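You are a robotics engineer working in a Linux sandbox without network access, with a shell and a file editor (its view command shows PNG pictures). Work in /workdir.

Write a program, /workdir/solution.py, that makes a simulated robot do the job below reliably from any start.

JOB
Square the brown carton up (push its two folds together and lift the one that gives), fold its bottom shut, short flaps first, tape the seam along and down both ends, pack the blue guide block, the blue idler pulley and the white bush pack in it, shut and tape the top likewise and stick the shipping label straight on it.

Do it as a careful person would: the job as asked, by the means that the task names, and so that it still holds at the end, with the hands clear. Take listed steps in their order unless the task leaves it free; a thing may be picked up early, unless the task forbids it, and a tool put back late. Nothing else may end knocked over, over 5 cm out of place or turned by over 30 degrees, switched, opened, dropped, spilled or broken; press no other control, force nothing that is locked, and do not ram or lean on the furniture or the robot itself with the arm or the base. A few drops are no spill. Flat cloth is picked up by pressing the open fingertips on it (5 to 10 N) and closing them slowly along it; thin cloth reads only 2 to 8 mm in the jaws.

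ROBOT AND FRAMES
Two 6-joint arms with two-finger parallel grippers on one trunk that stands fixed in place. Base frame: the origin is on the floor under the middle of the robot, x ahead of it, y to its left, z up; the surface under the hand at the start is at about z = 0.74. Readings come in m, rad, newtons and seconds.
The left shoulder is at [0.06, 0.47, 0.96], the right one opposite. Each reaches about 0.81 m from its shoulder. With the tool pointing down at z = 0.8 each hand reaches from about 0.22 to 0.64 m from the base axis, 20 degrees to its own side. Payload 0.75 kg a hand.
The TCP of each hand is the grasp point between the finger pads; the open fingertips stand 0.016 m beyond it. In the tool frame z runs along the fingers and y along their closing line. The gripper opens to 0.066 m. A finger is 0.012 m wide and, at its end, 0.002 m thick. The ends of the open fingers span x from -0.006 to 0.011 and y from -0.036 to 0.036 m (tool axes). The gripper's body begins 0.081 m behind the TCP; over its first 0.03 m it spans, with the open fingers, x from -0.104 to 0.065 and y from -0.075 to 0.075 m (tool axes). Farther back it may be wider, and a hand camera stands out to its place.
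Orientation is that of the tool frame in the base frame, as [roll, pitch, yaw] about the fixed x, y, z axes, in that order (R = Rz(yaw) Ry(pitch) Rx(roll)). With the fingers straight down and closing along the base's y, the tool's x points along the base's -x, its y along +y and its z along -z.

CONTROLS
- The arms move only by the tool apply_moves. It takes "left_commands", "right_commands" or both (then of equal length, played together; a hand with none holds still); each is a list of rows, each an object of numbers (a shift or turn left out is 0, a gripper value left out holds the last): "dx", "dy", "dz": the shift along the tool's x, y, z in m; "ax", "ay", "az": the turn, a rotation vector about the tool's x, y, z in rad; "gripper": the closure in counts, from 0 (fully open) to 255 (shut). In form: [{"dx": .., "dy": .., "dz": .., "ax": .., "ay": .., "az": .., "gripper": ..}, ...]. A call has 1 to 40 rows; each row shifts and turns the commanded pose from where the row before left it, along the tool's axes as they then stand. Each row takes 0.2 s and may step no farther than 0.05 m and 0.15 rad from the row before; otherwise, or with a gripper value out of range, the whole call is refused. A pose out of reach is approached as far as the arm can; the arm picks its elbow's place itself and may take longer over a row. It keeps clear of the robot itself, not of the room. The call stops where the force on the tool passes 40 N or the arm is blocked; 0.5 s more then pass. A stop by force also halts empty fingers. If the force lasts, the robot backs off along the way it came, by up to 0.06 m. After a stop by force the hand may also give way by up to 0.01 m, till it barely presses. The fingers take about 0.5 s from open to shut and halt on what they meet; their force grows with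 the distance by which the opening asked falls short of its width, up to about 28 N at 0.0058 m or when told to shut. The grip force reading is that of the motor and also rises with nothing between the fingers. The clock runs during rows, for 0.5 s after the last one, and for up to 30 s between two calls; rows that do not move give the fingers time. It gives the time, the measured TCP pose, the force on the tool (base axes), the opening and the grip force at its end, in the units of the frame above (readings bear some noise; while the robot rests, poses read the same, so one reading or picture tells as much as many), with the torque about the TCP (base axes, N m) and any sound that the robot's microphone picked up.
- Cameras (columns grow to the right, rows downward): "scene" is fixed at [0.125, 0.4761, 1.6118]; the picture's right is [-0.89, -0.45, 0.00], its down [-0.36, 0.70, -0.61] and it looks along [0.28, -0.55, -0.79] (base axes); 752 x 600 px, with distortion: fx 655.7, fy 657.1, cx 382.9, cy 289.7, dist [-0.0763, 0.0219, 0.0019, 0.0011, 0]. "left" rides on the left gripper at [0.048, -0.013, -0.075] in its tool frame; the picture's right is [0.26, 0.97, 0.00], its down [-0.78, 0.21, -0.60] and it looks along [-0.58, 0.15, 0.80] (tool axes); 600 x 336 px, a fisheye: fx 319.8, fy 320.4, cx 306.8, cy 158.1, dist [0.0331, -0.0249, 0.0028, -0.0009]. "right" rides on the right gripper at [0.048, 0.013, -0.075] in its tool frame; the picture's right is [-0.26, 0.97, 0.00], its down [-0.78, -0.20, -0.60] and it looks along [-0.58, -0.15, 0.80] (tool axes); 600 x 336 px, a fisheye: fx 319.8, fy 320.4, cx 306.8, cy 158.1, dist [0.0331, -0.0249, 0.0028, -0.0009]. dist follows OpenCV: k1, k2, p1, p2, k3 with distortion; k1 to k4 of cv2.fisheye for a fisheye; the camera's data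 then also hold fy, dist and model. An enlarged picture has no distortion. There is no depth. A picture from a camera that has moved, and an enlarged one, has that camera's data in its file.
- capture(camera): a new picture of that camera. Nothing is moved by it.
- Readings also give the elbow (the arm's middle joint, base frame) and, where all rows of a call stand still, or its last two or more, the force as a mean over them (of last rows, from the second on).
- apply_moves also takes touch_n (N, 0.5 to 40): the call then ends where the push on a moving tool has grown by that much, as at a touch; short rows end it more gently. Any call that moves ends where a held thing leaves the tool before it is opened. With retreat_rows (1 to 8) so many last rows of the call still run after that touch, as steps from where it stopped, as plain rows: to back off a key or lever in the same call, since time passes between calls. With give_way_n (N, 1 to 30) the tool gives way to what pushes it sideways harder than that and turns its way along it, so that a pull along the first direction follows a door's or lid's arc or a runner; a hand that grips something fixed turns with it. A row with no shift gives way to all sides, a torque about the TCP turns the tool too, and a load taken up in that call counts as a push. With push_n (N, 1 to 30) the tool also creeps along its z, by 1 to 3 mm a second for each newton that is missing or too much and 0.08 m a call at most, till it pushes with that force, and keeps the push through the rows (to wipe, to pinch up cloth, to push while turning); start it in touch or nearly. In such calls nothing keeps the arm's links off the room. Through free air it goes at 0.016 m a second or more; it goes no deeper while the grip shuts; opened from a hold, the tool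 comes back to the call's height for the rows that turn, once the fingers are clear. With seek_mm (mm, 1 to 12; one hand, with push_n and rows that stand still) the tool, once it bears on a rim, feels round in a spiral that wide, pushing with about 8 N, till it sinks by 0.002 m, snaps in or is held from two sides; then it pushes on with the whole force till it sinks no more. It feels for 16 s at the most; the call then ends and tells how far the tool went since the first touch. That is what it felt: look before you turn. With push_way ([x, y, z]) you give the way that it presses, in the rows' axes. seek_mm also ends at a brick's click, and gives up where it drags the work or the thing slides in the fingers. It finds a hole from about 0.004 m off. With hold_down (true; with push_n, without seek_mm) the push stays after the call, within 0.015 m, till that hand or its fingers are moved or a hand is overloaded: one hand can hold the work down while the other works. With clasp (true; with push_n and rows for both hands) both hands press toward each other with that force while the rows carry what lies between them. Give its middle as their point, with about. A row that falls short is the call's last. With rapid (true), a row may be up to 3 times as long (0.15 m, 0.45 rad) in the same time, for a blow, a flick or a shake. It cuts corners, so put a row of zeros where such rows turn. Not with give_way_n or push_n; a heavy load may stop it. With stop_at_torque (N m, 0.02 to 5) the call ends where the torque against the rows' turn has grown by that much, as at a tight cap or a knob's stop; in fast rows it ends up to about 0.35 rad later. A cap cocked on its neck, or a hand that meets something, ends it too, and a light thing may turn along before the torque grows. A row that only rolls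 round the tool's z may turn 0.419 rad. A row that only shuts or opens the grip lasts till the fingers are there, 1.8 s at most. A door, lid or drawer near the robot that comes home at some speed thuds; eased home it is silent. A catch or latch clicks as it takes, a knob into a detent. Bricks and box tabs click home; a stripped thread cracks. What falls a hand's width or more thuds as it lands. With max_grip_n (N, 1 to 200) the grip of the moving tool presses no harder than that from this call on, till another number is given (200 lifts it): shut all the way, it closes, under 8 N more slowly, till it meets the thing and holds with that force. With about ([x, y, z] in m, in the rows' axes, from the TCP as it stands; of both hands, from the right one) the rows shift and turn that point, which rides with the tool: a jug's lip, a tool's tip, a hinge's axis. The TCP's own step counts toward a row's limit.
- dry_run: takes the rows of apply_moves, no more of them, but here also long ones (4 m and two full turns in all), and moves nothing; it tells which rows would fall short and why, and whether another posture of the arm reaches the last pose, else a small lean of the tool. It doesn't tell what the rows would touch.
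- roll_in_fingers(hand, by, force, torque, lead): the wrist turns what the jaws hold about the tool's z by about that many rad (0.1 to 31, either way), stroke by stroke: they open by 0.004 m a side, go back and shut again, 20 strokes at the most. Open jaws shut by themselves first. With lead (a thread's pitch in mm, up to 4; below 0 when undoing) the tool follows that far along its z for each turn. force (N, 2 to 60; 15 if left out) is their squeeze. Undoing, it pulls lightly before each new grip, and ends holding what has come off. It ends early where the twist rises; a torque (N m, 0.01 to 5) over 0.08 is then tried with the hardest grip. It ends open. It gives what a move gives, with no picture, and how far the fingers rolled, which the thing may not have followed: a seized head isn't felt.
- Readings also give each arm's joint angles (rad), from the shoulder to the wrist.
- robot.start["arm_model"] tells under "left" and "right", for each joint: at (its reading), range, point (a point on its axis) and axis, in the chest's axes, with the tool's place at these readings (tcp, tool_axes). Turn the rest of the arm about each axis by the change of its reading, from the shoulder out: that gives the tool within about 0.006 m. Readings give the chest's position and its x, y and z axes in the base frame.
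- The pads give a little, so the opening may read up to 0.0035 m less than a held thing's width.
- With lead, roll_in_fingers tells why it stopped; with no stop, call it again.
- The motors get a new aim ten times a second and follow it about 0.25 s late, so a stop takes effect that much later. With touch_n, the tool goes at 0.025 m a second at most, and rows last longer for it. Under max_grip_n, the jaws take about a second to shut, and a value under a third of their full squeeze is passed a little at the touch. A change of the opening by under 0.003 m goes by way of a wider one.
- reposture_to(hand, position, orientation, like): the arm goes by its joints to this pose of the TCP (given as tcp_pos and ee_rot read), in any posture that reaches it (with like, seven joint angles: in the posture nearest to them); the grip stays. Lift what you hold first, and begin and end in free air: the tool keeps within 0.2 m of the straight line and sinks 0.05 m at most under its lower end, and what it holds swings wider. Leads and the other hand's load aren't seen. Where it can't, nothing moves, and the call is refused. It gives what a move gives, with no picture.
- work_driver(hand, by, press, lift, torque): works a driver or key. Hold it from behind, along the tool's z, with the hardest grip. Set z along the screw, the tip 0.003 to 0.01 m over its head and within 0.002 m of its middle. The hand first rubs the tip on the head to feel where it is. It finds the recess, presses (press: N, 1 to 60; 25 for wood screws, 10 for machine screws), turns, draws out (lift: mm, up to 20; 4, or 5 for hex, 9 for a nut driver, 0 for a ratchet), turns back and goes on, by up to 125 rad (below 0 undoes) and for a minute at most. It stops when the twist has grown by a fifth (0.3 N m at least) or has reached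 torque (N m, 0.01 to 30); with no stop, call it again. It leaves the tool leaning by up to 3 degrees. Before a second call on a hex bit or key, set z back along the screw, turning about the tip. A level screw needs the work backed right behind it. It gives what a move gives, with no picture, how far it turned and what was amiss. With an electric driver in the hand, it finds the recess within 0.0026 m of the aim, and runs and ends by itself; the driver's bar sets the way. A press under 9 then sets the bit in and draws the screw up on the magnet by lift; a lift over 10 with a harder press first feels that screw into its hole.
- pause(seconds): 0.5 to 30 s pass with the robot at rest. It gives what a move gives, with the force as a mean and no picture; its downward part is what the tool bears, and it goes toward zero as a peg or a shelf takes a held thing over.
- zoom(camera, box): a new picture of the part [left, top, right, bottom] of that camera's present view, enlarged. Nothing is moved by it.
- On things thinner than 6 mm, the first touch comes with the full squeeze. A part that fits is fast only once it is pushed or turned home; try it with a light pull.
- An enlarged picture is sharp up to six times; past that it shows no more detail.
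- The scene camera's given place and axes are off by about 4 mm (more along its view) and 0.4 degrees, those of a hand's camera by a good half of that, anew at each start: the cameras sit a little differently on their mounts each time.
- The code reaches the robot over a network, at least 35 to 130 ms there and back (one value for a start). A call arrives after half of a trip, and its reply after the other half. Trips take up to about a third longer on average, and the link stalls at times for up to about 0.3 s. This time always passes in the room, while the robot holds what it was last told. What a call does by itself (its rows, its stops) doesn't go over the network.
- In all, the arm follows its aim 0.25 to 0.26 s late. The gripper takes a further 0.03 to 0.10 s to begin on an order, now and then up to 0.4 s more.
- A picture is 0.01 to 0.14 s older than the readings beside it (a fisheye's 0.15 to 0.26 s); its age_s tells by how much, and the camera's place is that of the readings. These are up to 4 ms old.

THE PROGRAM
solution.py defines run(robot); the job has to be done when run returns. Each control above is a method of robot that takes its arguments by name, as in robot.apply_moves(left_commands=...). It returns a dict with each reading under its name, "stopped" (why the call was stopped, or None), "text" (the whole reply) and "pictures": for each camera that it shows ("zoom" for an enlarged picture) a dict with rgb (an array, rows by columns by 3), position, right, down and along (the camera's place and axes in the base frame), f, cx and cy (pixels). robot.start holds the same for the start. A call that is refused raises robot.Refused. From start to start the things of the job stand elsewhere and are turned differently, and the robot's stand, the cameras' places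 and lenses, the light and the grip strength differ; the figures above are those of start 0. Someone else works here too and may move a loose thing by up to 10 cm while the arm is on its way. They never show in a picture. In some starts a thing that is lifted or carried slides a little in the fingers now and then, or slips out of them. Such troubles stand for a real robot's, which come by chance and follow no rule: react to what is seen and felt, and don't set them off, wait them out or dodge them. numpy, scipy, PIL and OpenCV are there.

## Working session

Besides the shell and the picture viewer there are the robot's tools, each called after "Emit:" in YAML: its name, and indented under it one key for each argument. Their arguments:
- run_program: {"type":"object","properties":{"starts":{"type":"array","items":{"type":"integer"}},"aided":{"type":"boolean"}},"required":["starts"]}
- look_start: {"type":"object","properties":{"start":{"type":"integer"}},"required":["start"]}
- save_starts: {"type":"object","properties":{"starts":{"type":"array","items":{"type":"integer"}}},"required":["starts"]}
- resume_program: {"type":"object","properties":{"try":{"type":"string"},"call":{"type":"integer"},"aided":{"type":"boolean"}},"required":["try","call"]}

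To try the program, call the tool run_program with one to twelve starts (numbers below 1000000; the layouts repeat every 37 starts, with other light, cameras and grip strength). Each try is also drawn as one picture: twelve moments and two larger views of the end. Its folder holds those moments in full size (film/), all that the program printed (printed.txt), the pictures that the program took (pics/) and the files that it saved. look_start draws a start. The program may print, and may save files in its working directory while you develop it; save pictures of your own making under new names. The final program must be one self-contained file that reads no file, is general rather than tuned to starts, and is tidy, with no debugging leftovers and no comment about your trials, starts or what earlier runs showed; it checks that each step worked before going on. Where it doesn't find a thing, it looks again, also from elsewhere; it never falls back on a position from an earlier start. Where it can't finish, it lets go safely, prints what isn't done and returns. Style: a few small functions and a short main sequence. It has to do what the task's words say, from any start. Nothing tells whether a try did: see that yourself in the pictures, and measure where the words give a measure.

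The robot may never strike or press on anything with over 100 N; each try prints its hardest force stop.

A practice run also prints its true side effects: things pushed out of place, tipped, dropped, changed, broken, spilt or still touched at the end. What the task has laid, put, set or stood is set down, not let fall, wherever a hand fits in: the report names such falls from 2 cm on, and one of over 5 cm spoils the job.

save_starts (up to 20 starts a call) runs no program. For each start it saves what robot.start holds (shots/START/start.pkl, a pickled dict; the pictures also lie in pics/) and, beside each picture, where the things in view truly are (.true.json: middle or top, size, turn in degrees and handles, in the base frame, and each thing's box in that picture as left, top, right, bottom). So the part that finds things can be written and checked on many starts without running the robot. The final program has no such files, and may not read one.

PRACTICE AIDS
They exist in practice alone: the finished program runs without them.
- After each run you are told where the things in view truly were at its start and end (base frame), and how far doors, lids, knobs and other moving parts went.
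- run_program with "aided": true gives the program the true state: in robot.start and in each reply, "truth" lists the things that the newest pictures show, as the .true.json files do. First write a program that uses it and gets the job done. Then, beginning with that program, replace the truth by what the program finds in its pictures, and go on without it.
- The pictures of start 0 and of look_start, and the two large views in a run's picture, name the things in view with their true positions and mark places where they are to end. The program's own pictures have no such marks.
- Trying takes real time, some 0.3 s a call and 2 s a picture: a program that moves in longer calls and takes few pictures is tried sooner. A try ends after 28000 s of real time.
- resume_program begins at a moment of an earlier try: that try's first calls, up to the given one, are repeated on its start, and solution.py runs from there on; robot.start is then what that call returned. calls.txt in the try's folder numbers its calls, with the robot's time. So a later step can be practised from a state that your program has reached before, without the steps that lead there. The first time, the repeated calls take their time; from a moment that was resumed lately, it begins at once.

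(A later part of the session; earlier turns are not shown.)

Emit:
run_program:
  starts: [26,27,28,31,33,35,36,52,22,67,20,23]
  aided: true

```text
start 26: the program ran to its end; ended at 1246 s after 497 calls; force stops 0; side effects: none; picture: runs/107_start26/film.png
truly, at the start (base frame, m): brown carton middle [0.425, -0.132, 0.742], turned -90.0 degrees; blue guide block middle [0.312, 0.103, 0.754], turned 66.0 degrees; brown carton inside top [0.38, -0.132, 0.828], turned -90.0 degrees; blue idler pulley middle [0.301, 0.265, 0.753], turned -43.0 degrees; white bush pack middle [0.437, 0.225, 0.755], turned -148.0 degrees; shipping label middle [0.569, 0.08, 0.815], turned -77.0 degrees; brown carton left bottom flap middle [0.335, -0.097, 0.749], turned to 0.0 degrees (shut 90.0, open 0.0); brown carton front bottom flap middle [0.331, -0.132, 0.742], turned to 0.0 degrees (shut 90.0, open 0.0); brown carton left wall middle [0.425, -0.096, 0.749], turned to 2.0 degrees (shut 90.0, open 0.0); brown carton back bottom flap middle [0.331, -0.302, 0.752], turned to 0.0 degrees (shut 90.0, open 0.0); brown carton back wall middle [0.425, -0.301, 0.752], turned to 178.0 degrees (shut 90.0, open 0.0); brown carton right bottom flap middle [0.335, -0.337, 0.745], turned to -0.0 degrees (shut 90.0, open 0.0); brown carton left top flap middle [0.515, -0.096, 0.749], turned to 0.0 degrees (shut 90.0, open 0.0); brown carton right wall middle [0.425, -0.337, 0.745], turned to 2.0 degrees (shut 90.0, open 0.0); brown carton front top flap middle [0.519, -0.131, 0.742], turned to 0.0 degrees (shut 90.0, open 0.0); label feeder middle [0.594, 0.086, 0.777], turned -77.0 degrees
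truly, at the end (base frame, m): brown carton middle [0.465, -0.104, 0.792], turned -53.0 degrees; shipping label middle [0.429, -0.133, 0.845], turned -142.0 degrees; red tape gun middle [0.467, -0.58, 0.769], turned -11.0 degrees; brown carton right wall middle [0.471, -0.255, 0.792], turned to 88.8 degrees (shut 90.0, open 0.0); brown carton right top flap middle [0.445, -0.221, 0.839], turned to 90.0 degrees (shut 90.0, open 0.0); brown carton back top flap middle [0.364, -0.186, 0.843], turned to 90.0 degrees (shut 90.0, open 0.0); brown carton back wall middle [0.33, -0.212, 0.792], turned to 91.2 degrees (shut 90.0, open 0.0); brown carton front top flap middle [0.431, -0.13, 0.843], turned to 90.3 degrees (shut 90.0, open 0.0)
truly, parts that move: brown carton left bottom flap turns from 90 (shut) to 0 (open) degrees: 0 at the start, 0 to 149.8 on the way, 89.8 at the end; brown carton front bottom flap turns from 90 (shut) to 0 (open) degrees: 0 at the start, 0 to 90.3 on the way, 90 at the end; brown carton left wall turns from 90 (shut) to 0 (open) degrees: 2 at the start, 2 to 135 on the way, 88.8 at the end; brown carton back bottom flap turns from 90 (shut) to 0 (open) degrees: 0 at the start, 0 to 90.4 on the way, 90 at the end; brown carton back wall turns from 90 (shut) to 0 (open) degrees: 178 at the start, 45 to 178 on the way, 91.2 at the end; brown carton right bottom flap turns from 90 (shut) to 0 (open) degrees: -0 at the start, -0 to 156.8 on the way, 89.7 at the end; brown carton left top flap turns from 90 (shut) to 0 (open) degrees: 0 at the start, 0 to 149.7 on the way, 91.1 at the end; brown carton right wall turns from 90 (shut) to 0 (open) degrees: 2 at the start, 2 to 135 on the way, 88.8 at the end
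DONE 1246s call 497 C 397,-158,792 y37 up90 p0 w89 bt90 ft90 rt90

start 27: the program ran to its end; ended at 1290 s after 525 calls; force stops 0; side effects: none; picture: runs/107_start27/film.png
truly, at the start (base frame, m): blue guide block middle [0.373, 0.081, 0.754], turned -128.0 degrees; brown carton inside top [0.44, -0.128, 0.828], turned -94.0 degrees; blue idler pulley middle [0.542, 0.209, 0.753], turned -167.0 degrees; white bush pack middle [0.432, 0.253, 0.755], turned 55.0 degrees; shipping label middle [0.543, 0.094, 0.815], turned -111.0 degrees; brown carton front bottom flap middle [0.391, -0.124, 0.742], turned to 0.0 degrees (shut 90.0, open 0.0); brown carton left bottom flap middle [0.397, -0.089, 0.749], turned to 0.0 degrees (shut 90.0, open 0.0); brown carton back bottom flap middle [0.378, -0.293, 0.752], turned to 0.0 degrees (shut 90.0, open 0.0); brown carton left wall middle [0.487, -0.096, 0.749], turned to 2.0 degrees (shut 90.0, open 0.0); brown carton back wall middle [0.471, -0.301, 0.752], turned to 178.0 degrees (shut 90.0, open 0.0); brown carton right bottom flap middle [0.379, -0.329, 0.745], turned to -0.0 degrees (shut 90.0, open 0.0); brown carton right wall middle [0.468, -0.336, 0.745], turned to 2.0 degrees (shut 90.0, open 0.0); brown carton left top flap middle [0.577, -0.103, 0.749], turned to 0.0 degrees (shut 90.0, open 0.0); brown carton front top flap middle [0.578, -0.138, 0.742], turned to 0.0 degrees (shut 90.0, open 0.0); brown carton back top flap middle [0.565, -0.308, 0.752], turned to 0.0 degrees (shut 90.0, open 0.0); brown carton right top flap middle [0.558, -0.342, 0.745], turned to -0.0 degrees (shut 90.0, open 0.0)
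truly, at the end (base frame, m): brown carton middle [0.453, -0.105, 0.792], turned -52.0 degrees; shipping label middle [0.414, -0.131, 0.846], turned -142.0 degrees; red tape gun middle [0.493, -0.562, 0.769], turned 0.0 degrees; brown carton right wall middle [0.46, -0.255, 0.792], turned to 89.3 degrees (shut 90.0, open 0.0); brown carton right top flap middle [0.433, -0.221, 0.839], turned to 90.7 degrees (shut 90.0, open 0.0); brown carton back top flap middle [0.351, -0.187, 0.843], turned to 90.1 degrees (shut 90.0, open 0.0); brown carton back wall middle [0.317, -0.214, 0.792], turned to 90.7 degrees (shut 90.0, open 0.0); brown carton front top flap middle [0.419, -0.132, 0.843], turned to 90.3 degrees (shut 90.0, open 0.0)
truly, parts that move: brown carton front bottom flap turns from 90 (shut) to 0 (open) degrees: 0 at the start, 0 to 90.4 on the way, 90 at the end; brown carton left bottom flap turns from 90 (shut) to 0 (open) degrees: 0 at the start, 0 to 150.7 on the way, 89.8 at the end; brown carton back bottom flap turns from 90 (shut) to 0 (open) degrees: 0 at the start, 0 to 90.5 on the way, 90 at the end; brown carton left wall turns from 90 (shut) to 0 (open) degrees: 2 at the start, 2 to 135 on the way, 89.3 at the end; brown carton back wall turns from 90 (shut) to 0 (open) degrees: 178 at the start, 45 to 178 on the way, 90.7 at the end; brown carton right bottom flap turns from 90 (shut) to 0 (open) degrees: -0 at the start, -0 to 157.5 on the way, 89.7 at the end; brown carton right wall turns from 90 (shut) to 0 (open) degrees: 2 at the start, 2 to 135 on the way, 89.3 at the end; brown carton left top flap turns from 90 (shut) to 0 (open) degrees: 0 at the start, 0 to 135.3 on the way, 90 at the end
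DONE 1290s call 525 C 385,-159,792 y38 up90 p0 w89 bt90 ft90 rt90

start 28: the program ran to its end; ended at 1201 s after 507 calls; force stops 0; side effects: none; picture: runs/107_start28/film.png
truly, at the start (base frame, m): blue guide block middle [0.462, 0.149, 0.754], turned -105.0 degrees; brown carton inside top [0.425, -0.065, 0.828], turned -90.0 degrees; blue idler pulley middle [0.32, 0.203, 0.753], turned 163.0 degrees; white bush pack middle [0.494, 0.301, 0.755], turned -134.0 degrees; shipping label middle [0.585, 0.17, 0.815], turned -90.0 degrees; brown carton front bottom flap middle [0.376, -0.065, 0.742], turned to 0.0 degrees (shut 90.0, open 0.0); brown carton left bottom flap middle [0.38, -0.03, 0.749], turned to 0.0 degrees (shut 90.0, open 0.0); brown carton back bottom flap middle [0.376, -0.235, 0.752], turned to 0.0 degrees (shut 90.0, open 0.0); brown carton left wall middle [0.47, -0.03, 0.749], turned to 2.0 degrees (shut 90.0, open 0.0); brown carton right bottom flap middle [0.38, -0.27, 0.745], turned to -0.0 degrees (shut 90.0, open 0.0); brown carton back wall middle [0.47, -0.235, 0.752], turned to 178.0 degrees (shut 90.0, open 0.0); brown carton right wall middle [0.47, -0.27, 0.745], turned to 2.0 degrees (shut 90.0, open 0.0); brown carton left top flap middle [0.56, -0.03, 0.749], turned to 0.0 degrees (shut 90.0, open 0.0); brown carton front top flap middle [0.564, -0.065, 0.742], turned to 0.0 degrees (shut 90.0, open 0.0); brown carton back top flap middle [0.564, -0.235, 0.752], turned to 0.0 degrees (shut 90.0, open 0.0); brown carton right top flap middle [0.56, -0.27, 0.745], turned to -0.0 degrees (shut 90.0, open 0.0)
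truly, at the end (base frame, m): brown carton middle [0.469, -0.109, 0.792], turned -53.0 degrees; shipping label middle [0.433, -0.14, 0.845], turned -143.0 degrees; red tape gun middle [0.484, -0.486, 0.769], turned 10.0 degrees; brown carton right top flap middle [0.447, -0.226, 0.839], turned to 90.1 degrees (shut 90.0, open 0.0); brown carton right wall middle [0.474, -0.26, 0.792], turned to 88.8 degrees (shut 90.0, open 0.0); brown carton back top flap middle [0.367, -0.19, 0.843], turned to 90.1 degrees (shut 90.0, open 0.0); brown carton back wall middle [0.332, -0.216, 0.792], turned to 91.2 degrees (shut 90.0, open 0.0); brown carton front top flap middle [0.435, -0.135, 0.843], turned to 90.3 degrees (shut 90.0, open 0.0); brown carton left top flap middle [0.354, -0.099, 0.837], turned to 92.3 degrees (shut 90.0, open 0.0)
truly, parts that move: brown carton front bottom flap turns from 90 (shut) to 0 (open) degrees: 0 at the start, 0 to 90.4 on the way, 90 at the end; brown carton left bottom flap turns from 90 (shut) to 0 (open) degrees: 0 at the start, 0 to 151.4 on the way, 89.8 at the end; brown carton back bottom flap turns from 90 (shut) to 0 (open) degrees: 0 at the start, 0 to 90.5 on the way, 90 at the end; brown carton left wall turns from 90 (shut) to 0 (open) degrees: 2 at the start, 2 to 135 on the way, 88.8 at the end; brown carton right bottom flap turns from 90 (shut) to 0 (open) degrees: -0 at the start, -0 to 156.4 on the way, 89.7 at the end; brown carton back wall turns from 90 (shut) to 0 (open) degrees: 178 at the start, 45 to 178 on the way, 91.2 at the end; brown carton right wall turns from 90 (shut) to 0 (open) degrees: 2 at the start, 2 to 135 on the way, 88.8 at the end; brown carton left top flap turns from 90 (shut) to 0 (open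) degrees: 0 at the start, 0 to 151.4 on the way, 92.3 at the end
DONE 1201s call 507 C 401,-163,792 y37 up90 p0 w89 bt90 ft90 lt92 rt90

start 31: the program ran to its end; ended at 974 s after 421 calls; force stops 4, the hardest at 47 N; side effects: none; picture: runs/107_start31/film.png
truly, at the start (base frame, m): brown carton middle [0.42, -0.165, 0.742], turned -90.0 degrees; blue guide block middle [0.417, 0.183, 0.754], turned -180.0 degrees; brown carton inside top [0.375, -0.165, 0.828], turned -90.0 degrees; blue idler pulley middle [0.447, -0.001, 0.753], turned 103.0 degrees; white bush pack middle [0.337, 0.174, 0.755], turned 126.0 degrees; shipping label middle [0.535, 0.07, 0.815], turned -90.0 degrees; brown carton back bottom flap middle [0.326, -0.335, 0.752], turned to 0.0 degrees (shut 90.0, open 0.0); brown carton front bottom flap middle [0.326, -0.165, 0.742], turned to 0.0 degrees (shut 90.0, open 0.0); brown carton left bottom flap middle [0.33, -0.13, 0.749], turned to 0.0 degrees (shut 90.0, open 0.0); brown carton back wall middle [0.42, -0.335, 0.752], turned to 178.0 degrees (shut 90.0, open 0.0); brown carton left wall middle [0.42, -0.13, 0.749], turned to 2.0 degrees (shut 90.0, open 0.0); brown carton right bottom flap middle [0.33, -0.37, 0.745], turned to -0.0 degrees (shut 90.0, open 0.0); brown carton right wall middle [0.42, -0.37, 0.745], turned to 2.0 degrees (shut 90.0, open 0.0); brown carton back top flap middle [0.514, -0.335, 0.752], turned to 0.0 degrees (shut 90.0, open 0.0); brown carton front top flap middle [0.514, -0.165, 0.742], turned to 0.0 degrees (shut 90.0, open 0.0); brown carton left top flap middle [0.51, -0.13, 0.749], turned to 0.0 degrees (shut 90.0, open 0.0)
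truly, at the end (base frame, m): brown carton middle [0.44, 0.032, 0.792], turned -72.0 degrees; blue guide block middle [0.392, 0.014, 0.761], turned 17.0 degrees; white bush pack middle [0.298, 0.224, 0.755], turned -179.0 degrees; shipping label middle [0.535, 0.07, 0.815], turned -90.0 degrees; brown carton back top flap middle [0.276, -0.027, 0.886], turned to 0.3 degrees (shut 90.0, open 0.0); brown carton back wall middle [0.276, -0.027, 0.792], turned to 92.0 degrees (shut 90.0, open 0.0)
truly, parts that move: brown carton back bottom flap turns from 90 (shut) to 0 (open) degrees: 0 at the start, 0 to 90.5 on the way, 90.3 at the end; brown carton front bottom flap turns from 90 (shut) to 0 (open) degrees: 0 at the start, 0 to 90.3 on the way, 90.2 at the end; brown carton left bottom flap turns from 90 (shut) to 0 (open) degrees: 0 at the start, 0 to 149.6 on the way, 90 at the end; brown carton back wall turns from 90 (shut) to 0 (open) degrees: 178 at the start, 45 to 178 on the way, 92 at the end; brown carton left wall turns from 90 (shut) to 0 (open) degrees: 2 at the start, 2 to 135 on the way, 88 at the end; brown carton right bottom flap turns from 90 (shut) to 0 (open) degrees: -0 at the start, -0 to 157.2 on the way, 90 at the end; brown carton right wall turns from 90 (shut) to 0 (open) degrees: 2 at the start, 2 to 135 on the way, 88 at the end; brown carton back top flap turns from 90 (shut) to 0 (open) degrees: 0 at the start, -0.5 to 1.5 on the way, 0.3 at the end
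  ! call 162 raise_fold<square_up stopped in row 12 (right hand): the force on the tool passed its limit at 40 N (the readings are from after the stop); the commanded pose is now the measured one {}
  ! call 187 raise_fold<square_up stopped in row 13 (right hand): the force on the tool passed its limit at 40 N (the readings are from after the stop); the commanded pose is now the measured one {}
  ! call 416 pick<pack stopped in row 3 (left hand): the force on the tool passed its limit at 40 N (the readings are from after the stop); the commanded pose is now the measured one {}
  ! call 417 pick<pack stopped in row 4 (left hand): the force on the tool passed its limit at 47 N (the readings are from after the stop); the commanded pose is now the measured one {}
  ! call 419 stand_clear<views_of stopped in row 4 (left hand): the arm was blocked (hand on something outside); the commanded pose is now the measured one {}
  ! call 420 stand_clear<views_of stopped in row 4 (left hand): the arm was blocked (hand on something outside); the commanded pose is now the measured one {}
  ! call 421 stand_clear<views_of stopped in row 5 (left hand): the arm was blocked (hand on something outside); the commanded pose is now the measured one {}
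FAILED step 8 call 421 974s: an arm was stopped on its way C 358,2,792 y18 up90 p-0 w88

start 33: the program ran to its end; ended at 1295 s after 539 calls; force stops 0; side effects: none; picture: runs/107_start33/film.png
truly, at the start (base frame, m): brown carton middle [0.496, -0.207, 0.742], turned -66.0 degrees; blue guide block middle [0.444, 0.055, 0.754], turned -121.0 degrees; brown carton inside top [0.456, -0.225, 0.828], turned -66.0 degrees; blue idler pulley middle [0.322, 0.146, 0.753], turned 158.0 degrees; white bush pack middle [0.461, 0.2, 0.755], turned 119.0 degrees; shipping label middle [0.591, 0.133, 0.815], turned -130.0 degrees; brown carton front bottom flap middle [0.411, -0.246, 0.742], turned to 0.0 degrees (shut 90.0, open 0.0); brown carton left bottom flap middle [0.4, -0.212, 0.749], turned to 0.0 degrees (shut 90.0, open 0.0); brown carton back bottom flap middle [0.48, -0.401, 0.752], turned to 0.0 degrees (shut 90.0, open 0.0); brown carton left wall middle [0.482, -0.175, 0.749], turned to 2.0 degrees (shut 90.0, open 0.0); brown carton back wall middle [0.566, -0.362, 0.752], turned to 178.0 degrees (shut 90.0, open 0.0); brown carton front top flap middle [0.582, -0.169, 0.742], turned to 0.0 degrees (shut 90.0, open 0.0); brown carton left top flap middle [0.564, -0.138, 0.749], turned to 0.0 degrees (shut 90.0, open 0.0); brown carton back top flap middle [0.652, -0.324, 0.752], turned to 0.0 degrees (shut 90.0, open 0.0); red tape gun middle [0.502, -0.59, 0.769], turned 20.0 degrees; label feeder middle [0.611, 0.117, 0.777], turned -130.0 degrees
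truly, at the end (base frame, m): brown carton middle [0.444, -0.109, 0.792], turned -54.0 degrees; shipping label middle [0.407, -0.137, 0.845], turned -144.0 degrees; red tape gun middle [0.503, -0.59, 0.769], turned 18.0 degrees; brown carton right wall middle [0.448, -0.261, 0.792], turned to 87.8 degrees (shut 90.0, open 0.0); brown carton right top flap middle [0.422, -0.227, 0.837], turned to 93.2 degrees (shut 90.0, open 0.0); brown carton back top flap middle [0.343, -0.191, 0.843], turned to 90.1 degrees (shut 90.0, open 0.0); brown carton back wall middle [0.308, -0.217, 0.792], turned to 92.2 degrees (shut 90.0, open 0.0); brown carton front top flap middle [0.409, -0.134, 0.843], turned to 90.3 degrees (shut 90.0, open 0.0)
truly, parts that move: brown carton front bottom flap turns from 90 (shut) to 0 (open) degrees: 0 at the start, 0 to 90.4 on the way, 90 at the end; brown carton left bottom flap turns from 90 (shut) to 0 (open) degrees: 0 at the start, 0 to 151.2 on the way, 89.7 at the end; brown carton back bottom flap turns from 90 (shut) to 0 (open) degrees: 0 at the start, 0 to 90.5 on the way, 90 at the end; brown carton left wall turns from 90 (shut) to 0 (open) degrees: 2 at the start, 2 to 135 on the way, 87.8 at the end; brown carton back wall turns from 90 (shut) to 0 (open) degrees: 178 at the start, 45 to 178 on the way, 92.2 at the end; brown carton front top flap turns from 90 (shut) to 0 (open) degrees: 0 at the start, -0.2 to 90.4 on the way, 90.3 at the end; brown carton left top flap turns from 90 (shut) to 0 (open) degrees: 0 at the start, 0 to 151 on the way, 92.1 at the end; brown carton back top flap turns from 90 (shut) to 0 (open) degrees: 0 at the start, -0.9 to 90.4 on the way, 90.1 at the end
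DONE 1295s call 539 C 376,-163,792 y36 up90 p0 w88 bt90 ft90 rt93

start 35: the program ran to its end; ended at 1041 s after 486 calls; force stops 0; side effects: none; picture: runs/107_start35/film.png
truly, at the start (base frame, m): brown carton middle [0.471, -0.071, 0.742], turned -84.0 degrees; blue guide block middle [0.477, 0.097, 0.754], turned 92.0 degrees; brown carton inside top [0.427, -0.076, 0.829], turned -84.0 degrees; blue idler pulley middle [0.345, 0.13, 0.753], turned -32.0 degrees; white bush pack middle [0.459, 0.184, 0.755], turned 50.0 degrees; shipping label middle [0.576, 0.24, 0.815], turned -79.0 degrees; brown carton front bottom flap middle [0.378, -0.081, 0.742], turned to 0.0 degrees (shut 90.0, open 0.0); brown carton left bottom flap middle [0.378, -0.046, 0.749], turned to 0.0 degrees (shut 90.0, open 0.0); brown carton back bottom flap middle [0.397, -0.25, 0.752], turned to 0.0 degrees (shut 90.0, open 0.0); brown carton left wall middle [0.467, -0.036, 0.749], turned to 2.0 degrees (shut 90.0, open 0.0); brown carton back wall middle [0.49, -0.24, 0.752], turned to 178.0 degrees (shut 90.0, open 0.0); label feeder middle [0.602, 0.245, 0.777], turned -79.0 degrees; brown carton left top flap middle [0.557, -0.026, 0.749], turned to 0.0 degrees (shut 90.0, open 0.0); brown carton front top flap middle [0.564, -0.061, 0.742], turned to 0.0 degrees (shut 90.0, open 0.0); brown carton back top flap middle [0.583, -0.229, 0.752], turned to 0.0 degrees (shut 90.0, open 0.0); red tape gun middle [0.477, -0.434, 0.769], turned 19.0 degrees
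truly, at the end (base frame, m): brown carton middle [0.45, 0.02, 0.792], turned -73.0 degrees; blue guide block middle [0.458, 0.315, 0.754], turned -1.0 degrees; brown carton inside top [0.367, -0.006, 0.748], turned -73.0 degrees; blue idler pulley middle [0.361, 0.299, 0.753], turned 155.0 degrees; white bush pack middle [0.416, 0.217, 0.755], turned -1.0 degrees; shipping label middle [0.576, 0.24, 0.815], turned -79.0 degrees; label feeder middle [0.602, 0.245, 0.777], turned -79.0 degrees; brown carton left top flap middle [0.331, 0.107, 0.882], turned to 0.0 degrees (shut 90.0, open 0.0); brown carton left wall middle [0.331, 0.107, 0.792], turned to 88.2 degrees (shut 90.0, open 0.0); brown carton front top flap middle [0.449, 0.019, 0.886], turned to 1.2 degrees (shut 90.0, open 0.0); brown carton left bottom flap middle [0.345, 0.067, 0.746], turned to 90.0 degrees (shut 90.0, open 0.0); brown carton right top flap middle [0.404, -0.125, 0.882], turned to -0.0 degrees (shut 90.0, open 0.0); brown carton front bottom flap middle [0.408, 0.007, 0.742], turned to 90.2 degrees (shut 90.0, open 0.0); brown carton back top flap middle [0.285, -0.037, 0.886], turned to -0.2 degrees (shut 90.0, open 0.0); brown carton right wall middle [0.404, -0.125, 0.792], turned to 88.2 degrees (shut 90.0, open 0.0); brown carton back bottom flap middle [0.327, -0.024, 0.742], turned to 90.3 degrees (shut 90.0, open 0.0)
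truly, parts that move: brown carton front bottom flap turns from 90 (shut) to 0 (open) degrees: 0 at the start, 0 to 90.4 on the way, 90.2 at the end; brown carton left bottom flap turns from 90 (shut) to 0 (open) degrees: 0 at the start, 0 to 149.3 on the way, 90 at the end; brown carton back bottom flap turns from 90 (shut) to 0 (open) degrees: 0 at the start, 0 to 90.4 on the way, 90.3 at the end; brown carton left wall turns from 90 (shut) to 0 (open) degrees: 2 at the start, 2 to 135 on the way, 88.2 at the end; brown carton back wall turns from 90 (shut) to 0 (open) degrees: 178 at the start, 45 to 178 on the way, 91.8 at the end; brown carton left top flap turns from 90 (shut) to 0 (open) degrees: 0 at the start, 0 to 0 on the way, 0 at the end; brown carton front top flap turns from 90 (shut) to 0 (open) degrees: 0 at the start, -0.4 to 4.5 on the way, 1.2 at the end; brown carton back top flap turns from 90 (shut) to 0 (open) degrees: 0 at the start, -2.6 to 1.5 on the way, -0.2 at the end
  ! call 449 pick<pack stopped in row 12 (left hand): the held thing left the tool; the commanded pose is now the measured one {}
FAILED step 8 call 486 1041s: the guide block does not go into the carton C 368,-9,792 y17 up90 p0 w88 bb90 fb90 ft1 lb90

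start 36: the program ran to its end; ended at 1278 s after 549 calls; force stops 0; side effects: none; picture: runs/107_start36/film.png
truly, at the start (base frame, m): brown carton middle [0.385, -0.167, 0.742], turned -79.0 degrees; blue guide block middle [0.477, 0.075, 0.754], turned 43.0 degrees; brown carton inside top [0.342, -0.176, 0.828], turned -79.0 degrees; blue idler pulley middle [0.326, 0.017, 0.753], turned -51.0 degrees; white bush pack middle [0.464, 0.192, 0.755], turned 165.0 degrees; shipping label middle [0.631, 0.084, 0.815], turned -114.0 degrees; brown carton left wall middle [0.379, -0.133, 0.749], turned to 2.0 degrees (shut 90.0, open 0.0); brown carton left bottom flap middle [0.29, -0.15, 0.749], turned to 0.0 degrees (shut 90.0, open 0.0); brown carton front bottom flap middle [0.293, -0.185, 0.742], turned to 0.0 degrees (shut 90.0, open 0.0); brown carton left top flap middle [0.467, -0.116, 0.749], turned to 0.0 degrees (shut 90.0, open 0.0); brown carton front top flap middle [0.478, -0.15, 0.742], turned to 0.0 degrees (shut 90.0, open 0.0); brown carton back wall middle [0.418, -0.334, 0.752], turned to 178.0 degrees (shut 90.0, open 0.0); brown carton back bottom flap middle [0.325, -0.352, 0.752], turned to 0.0 degrees (shut 90.0, open 0.0); brown carton back top flap middle [0.51, -0.316, 0.752], turned to 0.0 degrees (shut 90.0, open 0.0); label feeder middle [0.655, 0.074, 0.777], turned -114.0 degrees
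truly, at the end (base frame, m): brown carton middle [0.464, -0.111, 0.792], turned -53.0 degrees; shipping label middle [0.434, -0.139, 0.845], turned -143.0 degrees; red tape gun middle [0.595, -0.587, 0.769], turned 16.0 degrees; brown carton right wall middle [0.469, -0.262, 0.792], turned to 88.8 degrees (shut 90.0, open 0.0); brown carton right top flap middle [0.443, -0.228, 0.839], turned to 90.0 degrees (shut 90.0, open 0.0); brown carton back top flap middle [0.362, -0.192, 0.843], turned to 90.0 degrees (shut 90.0, open 0.0); leaflet middle [0.886, -0.309, 0.873], turned -92.0 degrees
truly, parts that move: brown carton left wall turns from 90 (shut) to 0 (open) degrees: 2 at the start, 2 to 135 on the way, 88.8 at the end; brown carton left bottom flap turns from 90 (shut) to 0 (open) degrees: 0 at the start, 0 to 150.5 on the way, 89.7 at the end; brown carton front bottom flap turns from 90 (shut) to 0 (open) degrees: 0 at the start, 0 to 90.4 on the way, 90 at the end; brown carton left top flap turns from 90 (shut) to 0 (open) degrees: 0 at the start, 0 to 150.9 on the way, 92 at the end; brown carton front top flap turns from 90 (shut) to 0 (open) degrees: 0 at the start, -0.2 to 90.4 on the way, 90.3 at the end; brown carton back wall turns from 90 (shut) to 0 (open) degrees: 178 at the start, 45 to 178 on the way, 91.2 at the end; brown carton back bottom flap turns from 90 (shut) to 0 (open) degrees: 0 at the start, 0 to 90.4 on the way, 90 at the end; brown carton back top flap turns from 90 (shut) to 0 (open) degrees: 0 at the start, -1.2 to 90.3 on the way, 90 at the end
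  ! call 326 pick<pack stopped in row 12 (left hand): the held thing left the tool; the commanded pose is now the measured one {}
DONE 1278s call 549 C 396,-165,792 y37 up90 p0 w89 bt90 rt90

start 52: the program ran to its end; ended at 1273 s after 516 calls; force stops 0; side effects: none; picture: runs/107_start52/film.png
truly, at the start (base frame, m): brown carton middle [0.474, -0.139, 0.742], turned -84.0 degrees; blue guide block middle [0.478, 0.048, 0.754], turned -79.0 degrees; brown carton inside top [0.43, -0.144, 0.828], turned -84.0 degrees; blue idler pulley middle [0.378, 0.195, 0.753], turned 120.0 degrees; white bush pack middle [0.456, 0.157, 0.755], turned -85.0 degrees; shipping label middle [0.614, 0.207, 0.815], turned -119.0 degrees; brown carton left bottom flap middle [0.381, -0.113, 0.749], turned to 0.0 degrees (shut 90.0, open 0.0); brown carton front bottom flap middle [0.381, -0.148, 0.742], turned to 0.0 degrees (shut 90.0, open 0.0); brown carton left wall middle [0.471, -0.104, 0.749], turned to 2.0 degrees (shut 90.0, open 0.0); brown carton left top flap middle [0.56, -0.095, 0.749], turned to 0.0 degrees (shut 90.0, open 0.0); brown carton back bottom flap middle [0.398, -0.318, 0.752], turned to 0.0 degrees (shut 90.0, open 0.0); brown carton front top flap middle [0.568, -0.13, 0.742], turned to 0.0 degrees (shut 90.0, open 0.0); brown carton back wall middle [0.491, -0.308, 0.752], turned to 178.0 degrees (shut 90.0, open 0.0); brown carton back top flap middle [0.584, -0.299, 0.752], turned to 0.0 degrees (shut 90.0, open 0.0); label feeder middle [0.637, 0.194, 0.777], turned -119.0 degrees
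truly, at the end (base frame, m): brown carton middle [0.45, -0.111, 0.792], turned -51.0 degrees; shipping label middle [0.42, -0.148, 0.845], turned -142.0 degrees; red tape gun middle [0.586, -0.494, 0.769], turned 27.0 degrees; brown carton right wall middle [0.459, -0.262, 0.792], turned to 88.8 degrees (shut 90.0, open 0.0); brown carton right top flap middle [0.432, -0.228, 0.839], turned to 90.2 degrees (shut 90.0, open 0.0); brown carton back top flap middle [0.35, -0.195, 0.843], turned to 90.1 degrees (shut 90.0, open 0.0); brown carton front top flap middle [0.417, -0.138, 0.843], turned to 90.3 degrees (shut 90.0, open 0.0); brown carton back wall middle [0.317, -0.222, 0.792], turned to 91.2 degrees (shut 90.0, open 0.0); brown carton front bottom flap middle [0.417, -0.138, 0.742], turned to 90.0 degrees (shut 90.0, open 0.0); brown carton left top flap middle [0.335, -0.104, 0.838], turned to 91.8 degrees (shut 90.0, open 0.0)
truly, parts that move: brown carton left bottom flap turns from 90 (shut) to 0 (open) degrees: 0 at the start, 0 to 151.1 on the way, 89.8 at the end; brown carton front bottom flap turns from 90 (shut) to 0 (open) degrees: 0 at the start, 0 to 90.4 on the way, 90 at the end; brown carton left wall turns from 90 (shut) to 0 (open) degrees: 2 at the start, 2 to 135 on the way, 88.8 at the end; brown carton left top flap turns from 90 (shut) to 0 (open) degrees: 0 at the start, 0 to 150.6 on the way, 91.8 at the end; brown carton back bottom flap turns from 90 (shut) to 0 (open) degrees: 0 at the start, 0 to 90.4 on the way, 90 at the end; brown carton front top flap turns from 90 (shut) to 0 (open) degrees: 0 at the start, -0.1 to 90.4 on the way, 90.3 at the end; brown carton back wall turns from 90 (shut) to 0 (open) degrees: 178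 at the start, 45 to 178 on the way, 91.2 at the end; brown carton back top flap turns from 90 (shut) to 0 (open) degrees: 0 at the start, -1.1 to 90.3 on the way, 90.1 at the end
DONE 1273s call 516 C 383,-166,792 y39 up90 p0 w89 bt90 fb90 ft90 lt91 rt90

start 22: the program ran to its end; ended at 164 s after 103 calls; force stops 0; side effects: none; picture: runs/107_start22/film.png
truly, at the start (base frame, m): brown carton middle [0.483, -0.27, 0.742], turned -101.0 degrees; blue guide block middle [0.423, -0.068, 0.754], turned -90.0 degrees; brown carton inside top [0.439, -0.262, 0.828], turned -101.0 degrees; blue idler pulley middle [0.286, -0.126, 0.753], turned -55.0 degrees; white bush pack middle [0.298, 0.075, 0.755], turned -11.0 degrees; shipping label middle [0.504, 0.071, 0.815], turned -92.0 degrees; brown carton back wall middle [0.451, -0.437, 0.752], turned to 178.0 degrees (shut 90.0, open 0.0); brown carton back bottom flap middle [0.359, -0.419, 0.752], turned to 0.0 degrees (shut 90.0, open 0.0); brown carton front bottom flap middle [0.391, -0.252, 0.742], turned to 0.0 degrees (shut 90.0, open 0.0); brown carton back top flap middle [0.543, -0.455, 0.752], turned to 0.0 degrees (shut 90.0, open 0.0); brown carton left wall middle [0.49, -0.236, 0.749], turned to 2.0 degrees (shut 90.0, open 0.0); brown carton left bottom flap middle [0.402, -0.218, 0.749], turned to 0.0 degrees (shut 90.0, open 0.0); brown carton front top flap middle [0.575, -0.288, 0.742], turned to 0.0 degrees (shut 90.0, open 0.0); brown carton left top flap middle [0.578, -0.253, 0.749], turned to 0.0 degrees (shut 90.0, open 0.0); leaflet middle [0.723, -0.323, 0.873], turned -105.0 degrees; label feeder middle [0.53, 0.07, 0.777], turned -92.0 degrees
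truly, at the end (base frame, m): brown carton middle [0.483, -0.27, 0.742], turned -101.0 degrees; blue guide block middle [0.423, -0.068, 0.754], turned -90.0 degrees; brown carton inside top [0.439, -0.262, 0.828], turned -101.0 degrees; blue idler pulley middle [0.286, -0.126, 0.753], turned -55.0 degrees; white bush pack middle [0.302, 0.221, 0.755], turned 0.0 degrees; shipping label middle [0.504, 0.071, 0.815], turned -92.0 degrees; brown carton left bottom flap middle [0.402, -0.218, 0.749], turned to 0.0 degrees (shut 90.0, open 0.0); brown carton front bottom flap middle [0.391, -0.252, 0.742], turned to 0.0 degrees (shut 90.0, open 0.0); brown carton left wall middle [0.49, -0.236, 0.749], turned to 2.0 degrees (shut 90.0, open 0.0); label feeder middle [0.53, 0.07, 0.777], turned -92.0 degrees; brown carton left top flap middle [0.578, -0.253, 0.749], turned to 0.0 degrees (shut 90.0, open 0.0); brown carton front top flap middle [0.575, -0.288, 0.742], turned to 0.0 degrees (shut 90.0, open 0.0); red tape gun middle [0.382, -0.686, 0.769], turned 28.0 degrees; brown carton back bottom flap middle [0.359, -0.419, 0.752], turned to 0.0 degrees (shut 90.0, open 0.0); brown carton back wall middle [0.451, -0.437, 0.752], turned to 178.0 degrees (shut 90.0, open 0.0); brown carton right bottom flap middle [0.356, -0.454, 0.745], turned to -0.0 degrees (shut 90.0, open 0.0)
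truly, parts that move: brown carton back wall turns from 90 (shut) to 0 (open) degrees: 178 at the start, 178 to 178 on the way, 178 at the end; brown carton back bottom flap turns from 90 (shut) to 0 (open) degrees: 0 at the start, 0 to 0 on the way, 0 at the end; brown carton front bottom flap turns from 90 (shut) to 0 (open) degrees: 0 at the start, 0 to 0 on the way, 0 at the end; brown carton back top flap turns from 90 (shut) to 0 (open) degrees: 0 at the start, 0 to 0 on the way, 0 at the end; brown carton left wall turns from 90 (shut) to 0 (open) degrees: 2 at the start, 2 to 2 on the way, 2 at the end; brown carton left bottom flap turns from 90 (shut) to 0 (open) degrees: 0 at the start, 0 to 0 on the way, 0 at the end; brown carton front top flap turns from 90 (shut) to 0 (open) degrees: 0 at the start, 0 to 0 on the way, 0 at the end; brown carton left top flap turns from 90 (shut) to 0 (open) degrees: 0 at the start, 0 to 0 on the way, 0 at the end
FAILED step 2 call 103 164s: the left hand cannot reach [ 0.392 -0.066  0.868] C 467,-354,747 y-11 up-0 p-0 w2

start 67: the program ran to its end; ended at 1300 s after 518 calls; force stops 0; side effects: none; picture: runs/107_start67/film.png
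truly, at the start (base frame, m): brown carton middle [0.423, -0.138, 0.742], turned -106.0 degrees; blue guide block middle [0.348, 0.309, 0.754], turned 80.0 degrees; brown carton inside top [0.38, -0.126, 0.828], turned -106.0 degrees; blue idler pulley middle [0.406, 0.065, 0.753], turned 160.0 degrees; white bush pack middle [0.43, 0.149, 0.755], turned 168.0 degrees; shipping label middle [0.584, 0.081, 0.815], turned -99.0 degrees; brown carton back wall middle [0.375, -0.302, 0.752], turned to 178.0 degrees (shut 90.0, open 0.0); brown carton back bottom flap middle [0.285, -0.275, 0.752], turned to 0.0 degrees (shut 90.0, open 0.0); brown carton front bottom flap middle [0.333, -0.112, 0.742], turned to 0.0 degrees (shut 90.0, open 0.0); brown carton left wall middle [0.433, -0.105, 0.749], turned to 2.0 degrees (shut 90.0, open 0.0); brown carton left bottom flap middle [0.347, -0.079, 0.749], turned to 0.0 degrees (shut 90.0, open 0.0); brown carton right wall middle [0.365, -0.335, 0.745], turned to 2.0 degrees (shut 90.0, open 0.0); brown carton right bottom flap middle [0.279, -0.31, 0.745], turned to -0.0 degrees (shut 90.0, open 0.0); brown carton back top flap middle [0.465, -0.328, 0.752], turned to 0.0 degrees (shut 90.0, open 0.0); brown carton front top flap middle [0.513, -0.165, 0.742], turned to 0.0 degrees (shut 90.0, open 0.0); brown carton left top flap middle [0.519, -0.13, 0.749], turned to 0.0 degrees (shut 90.0, open 0.0)
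truly, at the end (base frame, m): brown carton middle [0.469, -0.106, 0.792], turned -53.0 degrees; shipping label middle [0.436, -0.134, 0.845], turned -143.0 degrees; red tape gun middle [0.538, -0.519, 0.769], turned 26.0 degrees; brown carton right wall middle [0.473, -0.257, 0.792], turned to 88.7 degrees (shut 90.0, open 0.0); brown carton right top flap middle [0.447, -0.223, 0.839], turned to 90.0 degrees (shut 90.0, open 0.0); brown carton back top flap middle [0.366, -0.187, 0.843], turned to 90.0 degrees (shut 90.0, open 0.0); brown carton back wall middle [0.332, -0.213, 0.792], turned to 91.3 degrees (shut 90.0, open 0.0); brown carton front top flap middle [0.434, -0.132, 0.843], turned to 90.3 degrees (shut 90.0, open 0.0); brown carton left top flap middle [0.354, -0.096, 0.838], turned to 91.0 degrees (shut 90.0, open 0.0)
truly, parts that move: brown carton back wall turns from 90 (shut) to 0 (open) degrees: 178 at the start, 45 to 178 on the way, 91.3 at the end; brown carton back bottom flap turns from 90 (shut) to 0 (open) degrees: 0 at the start, 0 to 90.4 on the way, 90 at the end; brown carton front bottom flap turns from 90 (shut) to 0 (open) degrees: 0 at the start, 0 to 90.3 on the way, 90 at the end; brown carton left wall turns from 90 (shut) to 0 (open) degrees: 2 at the start, 2 to 135 on the way, 88.7 at the end; brown carton left bottom flap turns from 90 (shut) to 0 (open) degrees: 0 at the start, 0 to 149.4 on the way, 89.7 at the end; brown carton right wall turns from 90 (shut) to 0 (open) degrees: 2 at the start, 2 to 135 on the way, 88.7 at the end; brown carton right bottom flap turns from 90 (shut) to 0 (open) degrees: -0 at the start, -0 to 156.4 on the way, 89.7 at the end; brown carton back top flap turns from 90 (shut) to 0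 (open) degrees: 0 at the start, -1.4 to 90.3 on the way, 90 at the end
DONE 1300s call 518 C 400,-159,792 y37 up90 p0 w89 bt90 ft90 lt91 rt90

start 20: the program ran to its end; ended at 1268 s after 531 calls; force stops 0; side effects: none; picture: runs/107_start20/film.png
truly, at the start (base frame, m): brown carton middle [0.382, -0.138, 0.742], turned -76.0 degrees; blue guide block middle [0.436, 0.115, 0.754], turned 141.0 degrees; brown carton inside top [0.339, -0.149, 0.828], turned -76.0 degrees; blue idler pulley middle [0.315, 0.044, 0.753], turned -171.0 degrees; white bush pack middle [0.304, 0.262, 0.755], turned -17.0 degrees; shipping label middle [0.61, 0.032, 0.815], turned -91.0 degrees; brown carton back wall middle [0.422, -0.303, 0.752], turned to 178.0 degrees (shut 90.0, open 0.0); brown carton right wall middle [0.43, -0.338, 0.745], turned to 2.0 degrees (shut 90.0, open 0.0); brown carton back bottom flap middle [0.331, -0.325, 0.752], turned to 0.0 degrees (shut 90.0, open 0.0); brown carton back top flap middle [0.513, -0.281, 0.752], turned to 0.0 degrees (shut 90.0, open 0.0); brown carton right bottom flap middle [0.343, -0.358, 0.745], turned to -0.0 degrees (shut 90.0, open 0.0); brown carton right top flap middle [0.517, -0.316, 0.745], turned to -0.0 degrees (shut 90.0, open 0.0); brown carton left wall middle [0.374, -0.104, 0.749], turned to 2.0 degrees (shut 90.0, open 0.0); brown carton front bottom flap middle [0.291, -0.16, 0.742], turned to 0.0 degrees (shut 90.0, open 0.0); brown carton front top flap middle [0.473, -0.116, 0.742], turned to 0.0 degrees (shut 90.0, open 0.0); brown carton left bottom flap middle [0.286, -0.125, 0.749], turned to 0.0 degrees (shut 90.0, open 0.0)
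truly, at the end (base frame, m): brown carton middle [0.459, -0.106, 0.792], turned -51.0 degrees; shipping label middle [0.425, -0.133, 0.846], turned -141.0 degrees; red tape gun middle [0.508, -0.497, 0.769], turned 35.0 degrees; brown carton right top flap middle [0.441, -0.223, 0.839], turned to 90.2 degrees (shut 90.0, open 0.0); brown carton right wall middle [0.468, -0.256, 0.792], turned to 88.9 degrees (shut 90.0, open 0.0); brown carton back top flap middle [0.359, -0.19, 0.843], turned to 90.1 degrees (shut 90.0, open 0.0); brown carton back wall middle [0.325, -0.217, 0.792], turned to 91.1 degrees (shut 90.0, open 0.0); brown carton front top flap middle [0.425, -0.133, 0.843], turned to 90.3 degrees (shut 90.0, open 0.0); brown carton left top flap middle [0.344, -0.099, 0.837], turned to 92.2 degrees (shut 90.0, open 0.0); leaflet middle [0.815, -0.297, 0.873], turned -93.0 degrees
truly, parts that move: brown carton back wall turns from 90 (shut) to 0 (open) degrees: 178 at the start, 45.1 to 178 on the way, 91.1 at the end; brown carton right wall turns from 90 (shut) to 0 (open) degrees: 2 at the start, 2 to 134.9 on the way, 88.9 at the end; brown carton back bottom flap turns from 90 (shut) to 0 (open) degrees: 0 at the start, 0 to 90.5 on the way, 90 at the end; brown carton back top flap turns from 90 (shut) to 0 (open) degrees: 0 at the start, -2 to 90.3 on the way, 90.1 at the end; brown carton right bottom flap turns from 90 (shut) to 0 (open) degrees: -0 at the start, -0 to 156.4 on the way, 89.7 at the end; brown carton right top flap turns from 90 (shut) to 0 (open) degrees: -0 at the start, -1.2 to 139.2 on the way, 90.2 at the end; brown carton left wall turns from 90 (shut) to 0 (open) degrees: 2 at the start, 2 to 134.9 on the way, 88.9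 at the end; brown carton front bottom flap turns from 90 (shut) to 0 (open) degrees: 0 at the start, 0 to 90.4 on the way, 90 at the end
DONE 1268s call 531 C 392,-161,792 y39 up90 p0 w89 bt90 ft90 lt92 rt90

start 23: the program ran to its end; ended at 1328 s after 539 calls; force stops 0; side effects: none; picture: runs/107_start23/film.png
truly, at the start (base frame, m): brown carton middle [0.42, -0.115, 0.742], turned -90.0 degrees; blue guide block middle [0.313, 0.138, 0.754], turned 2.0 degrees; brown carton inside top [0.375, -0.115, 0.828], turned -90.0 degrees; blue idler pulley middle [0.474, 0.243, 0.753], turned 91.0 degrees; white bush pack middle [0.432, 0.102, 0.755], turned 138.0 degrees; shipping label middle [0.535, 0.12, 0.815], turned -90.0 degrees; brown carton left bottom flap middle [0.33, -0.08, 0.749], turned to 0.0 degrees (shut 90.0, open 0.0); brown carton front bottom flap middle [0.326, -0.115, 0.742], turned to 0.0 degrees (shut 90.0, open 0.0); brown carton left wall middle [0.42, -0.08, 0.749], turned to 2.0 degrees (shut 90.0, open 0.0); brown carton back bottom flap middle [0.326, -0.285, 0.752], turned to 0.0 degrees (shut 90.0, open 0.0); brown carton back wall middle [0.42, -0.285, 0.752], turned to 178.0 degrees (shut 90.0, open 0.0); brown carton right bottom flap middle [0.33, -0.32, 0.745], turned to -0.0 degrees (shut 90.0, open 0.0); brown carton left top flap middle [0.51, -0.08, 0.749], turned to 0.0 degrees (shut 90.0, open 0.0); brown carton front top flap middle [0.514, -0.115, 0.742], turned to 0.0 degrees (shut 90.0, open 0.0); label feeder middle [0.561, 0.12, 0.777], turned -90.0 degrees; brown carton right wall middle [0.42, -0.32, 0.745], turned to 2.0 degrees (shut 90.0, open 0.0)
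truly, at the end (base frame, m): brown carton middle [0.456, -0.101, 0.792], turned -49.0 degrees; shipping label middle [0.422, -0.13, 0.845], turned -140.0 degrees; red tape gun middle [0.437, -0.536, 0.769], turned 10.0 degrees; brown carton right top flap middle [0.442, -0.216, 0.839], turned to 90.0 degrees (shut 90.0, open 0.0); brown carton right wall middle [0.47, -0.249, 0.792], turned to 90.5 degrees (shut 90.0, open 0.0); brown carton back top flap middle [0.357, -0.185, 0.843], turned to 90.1 degrees (shut 90.0, open 0.0); brown carton back wall middle [0.324, -0.213, 0.792], turned to 89.5 degrees (shut 90.0, open 0.0); brown carton front top flap middle [0.424, -0.129, 0.843], turned to 90.3 degrees (shut 90.0, open 0.0); brown carton left top flap middle [0.338, -0.098, 0.838], turned to 91.1 degrees (shut 90.0, open 0.0)
truly, parts that move: brown carton left bottom flap turns from 90 (shut) to 0 (open) degrees: 0 at the start, 0 to 150.2 on the way, 89.8 at the end; brown carton front bottom flap turns from 90 (shut) to 0 (open) degrees: 0 at the start, 0 to 90.4 on the way, 90 at the end; brown carton left wall turns from 90 (shut) to 0 (open) degrees: 2 at the start, 2 to 135 on the way, 90.5 at the end; brown carton back bottom flap turns from 90 (shut) to 0 (open) degrees: 0 at the start, 0 to 90.5 on the way, 90 at the end; brown carton back wall turns from 90 (shut) to 0 (open) degrees: 178 at the start, 45 to 178 on the way, 89.5 at the end; brown carton right bottom flap turns from 90 (shut) to 0 (open) degrees: -0 at the start, -0 to 153.2 on the way, 89.7 at the end; brown carton left top flap turns from 90 (shut) to 0 (open) degrees: 0 at the start, 0 to 149.6 on the way, 91.1 at the end; brown carton front top flap turns from 90 (shut) to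 0 (open) degrees: 0 at the start, -0.8 to 90.4 on the way, 90.3 at the end
  ! call 78 pick<clear_goods stopped in row 12 (left hand): the held thing left the tool; the commanded pose is now the measured one {}
DONE 1328s call 539 C 390,-157,792 y41 up90 p0 w90 bt90 ft90 lt91 rt90
```

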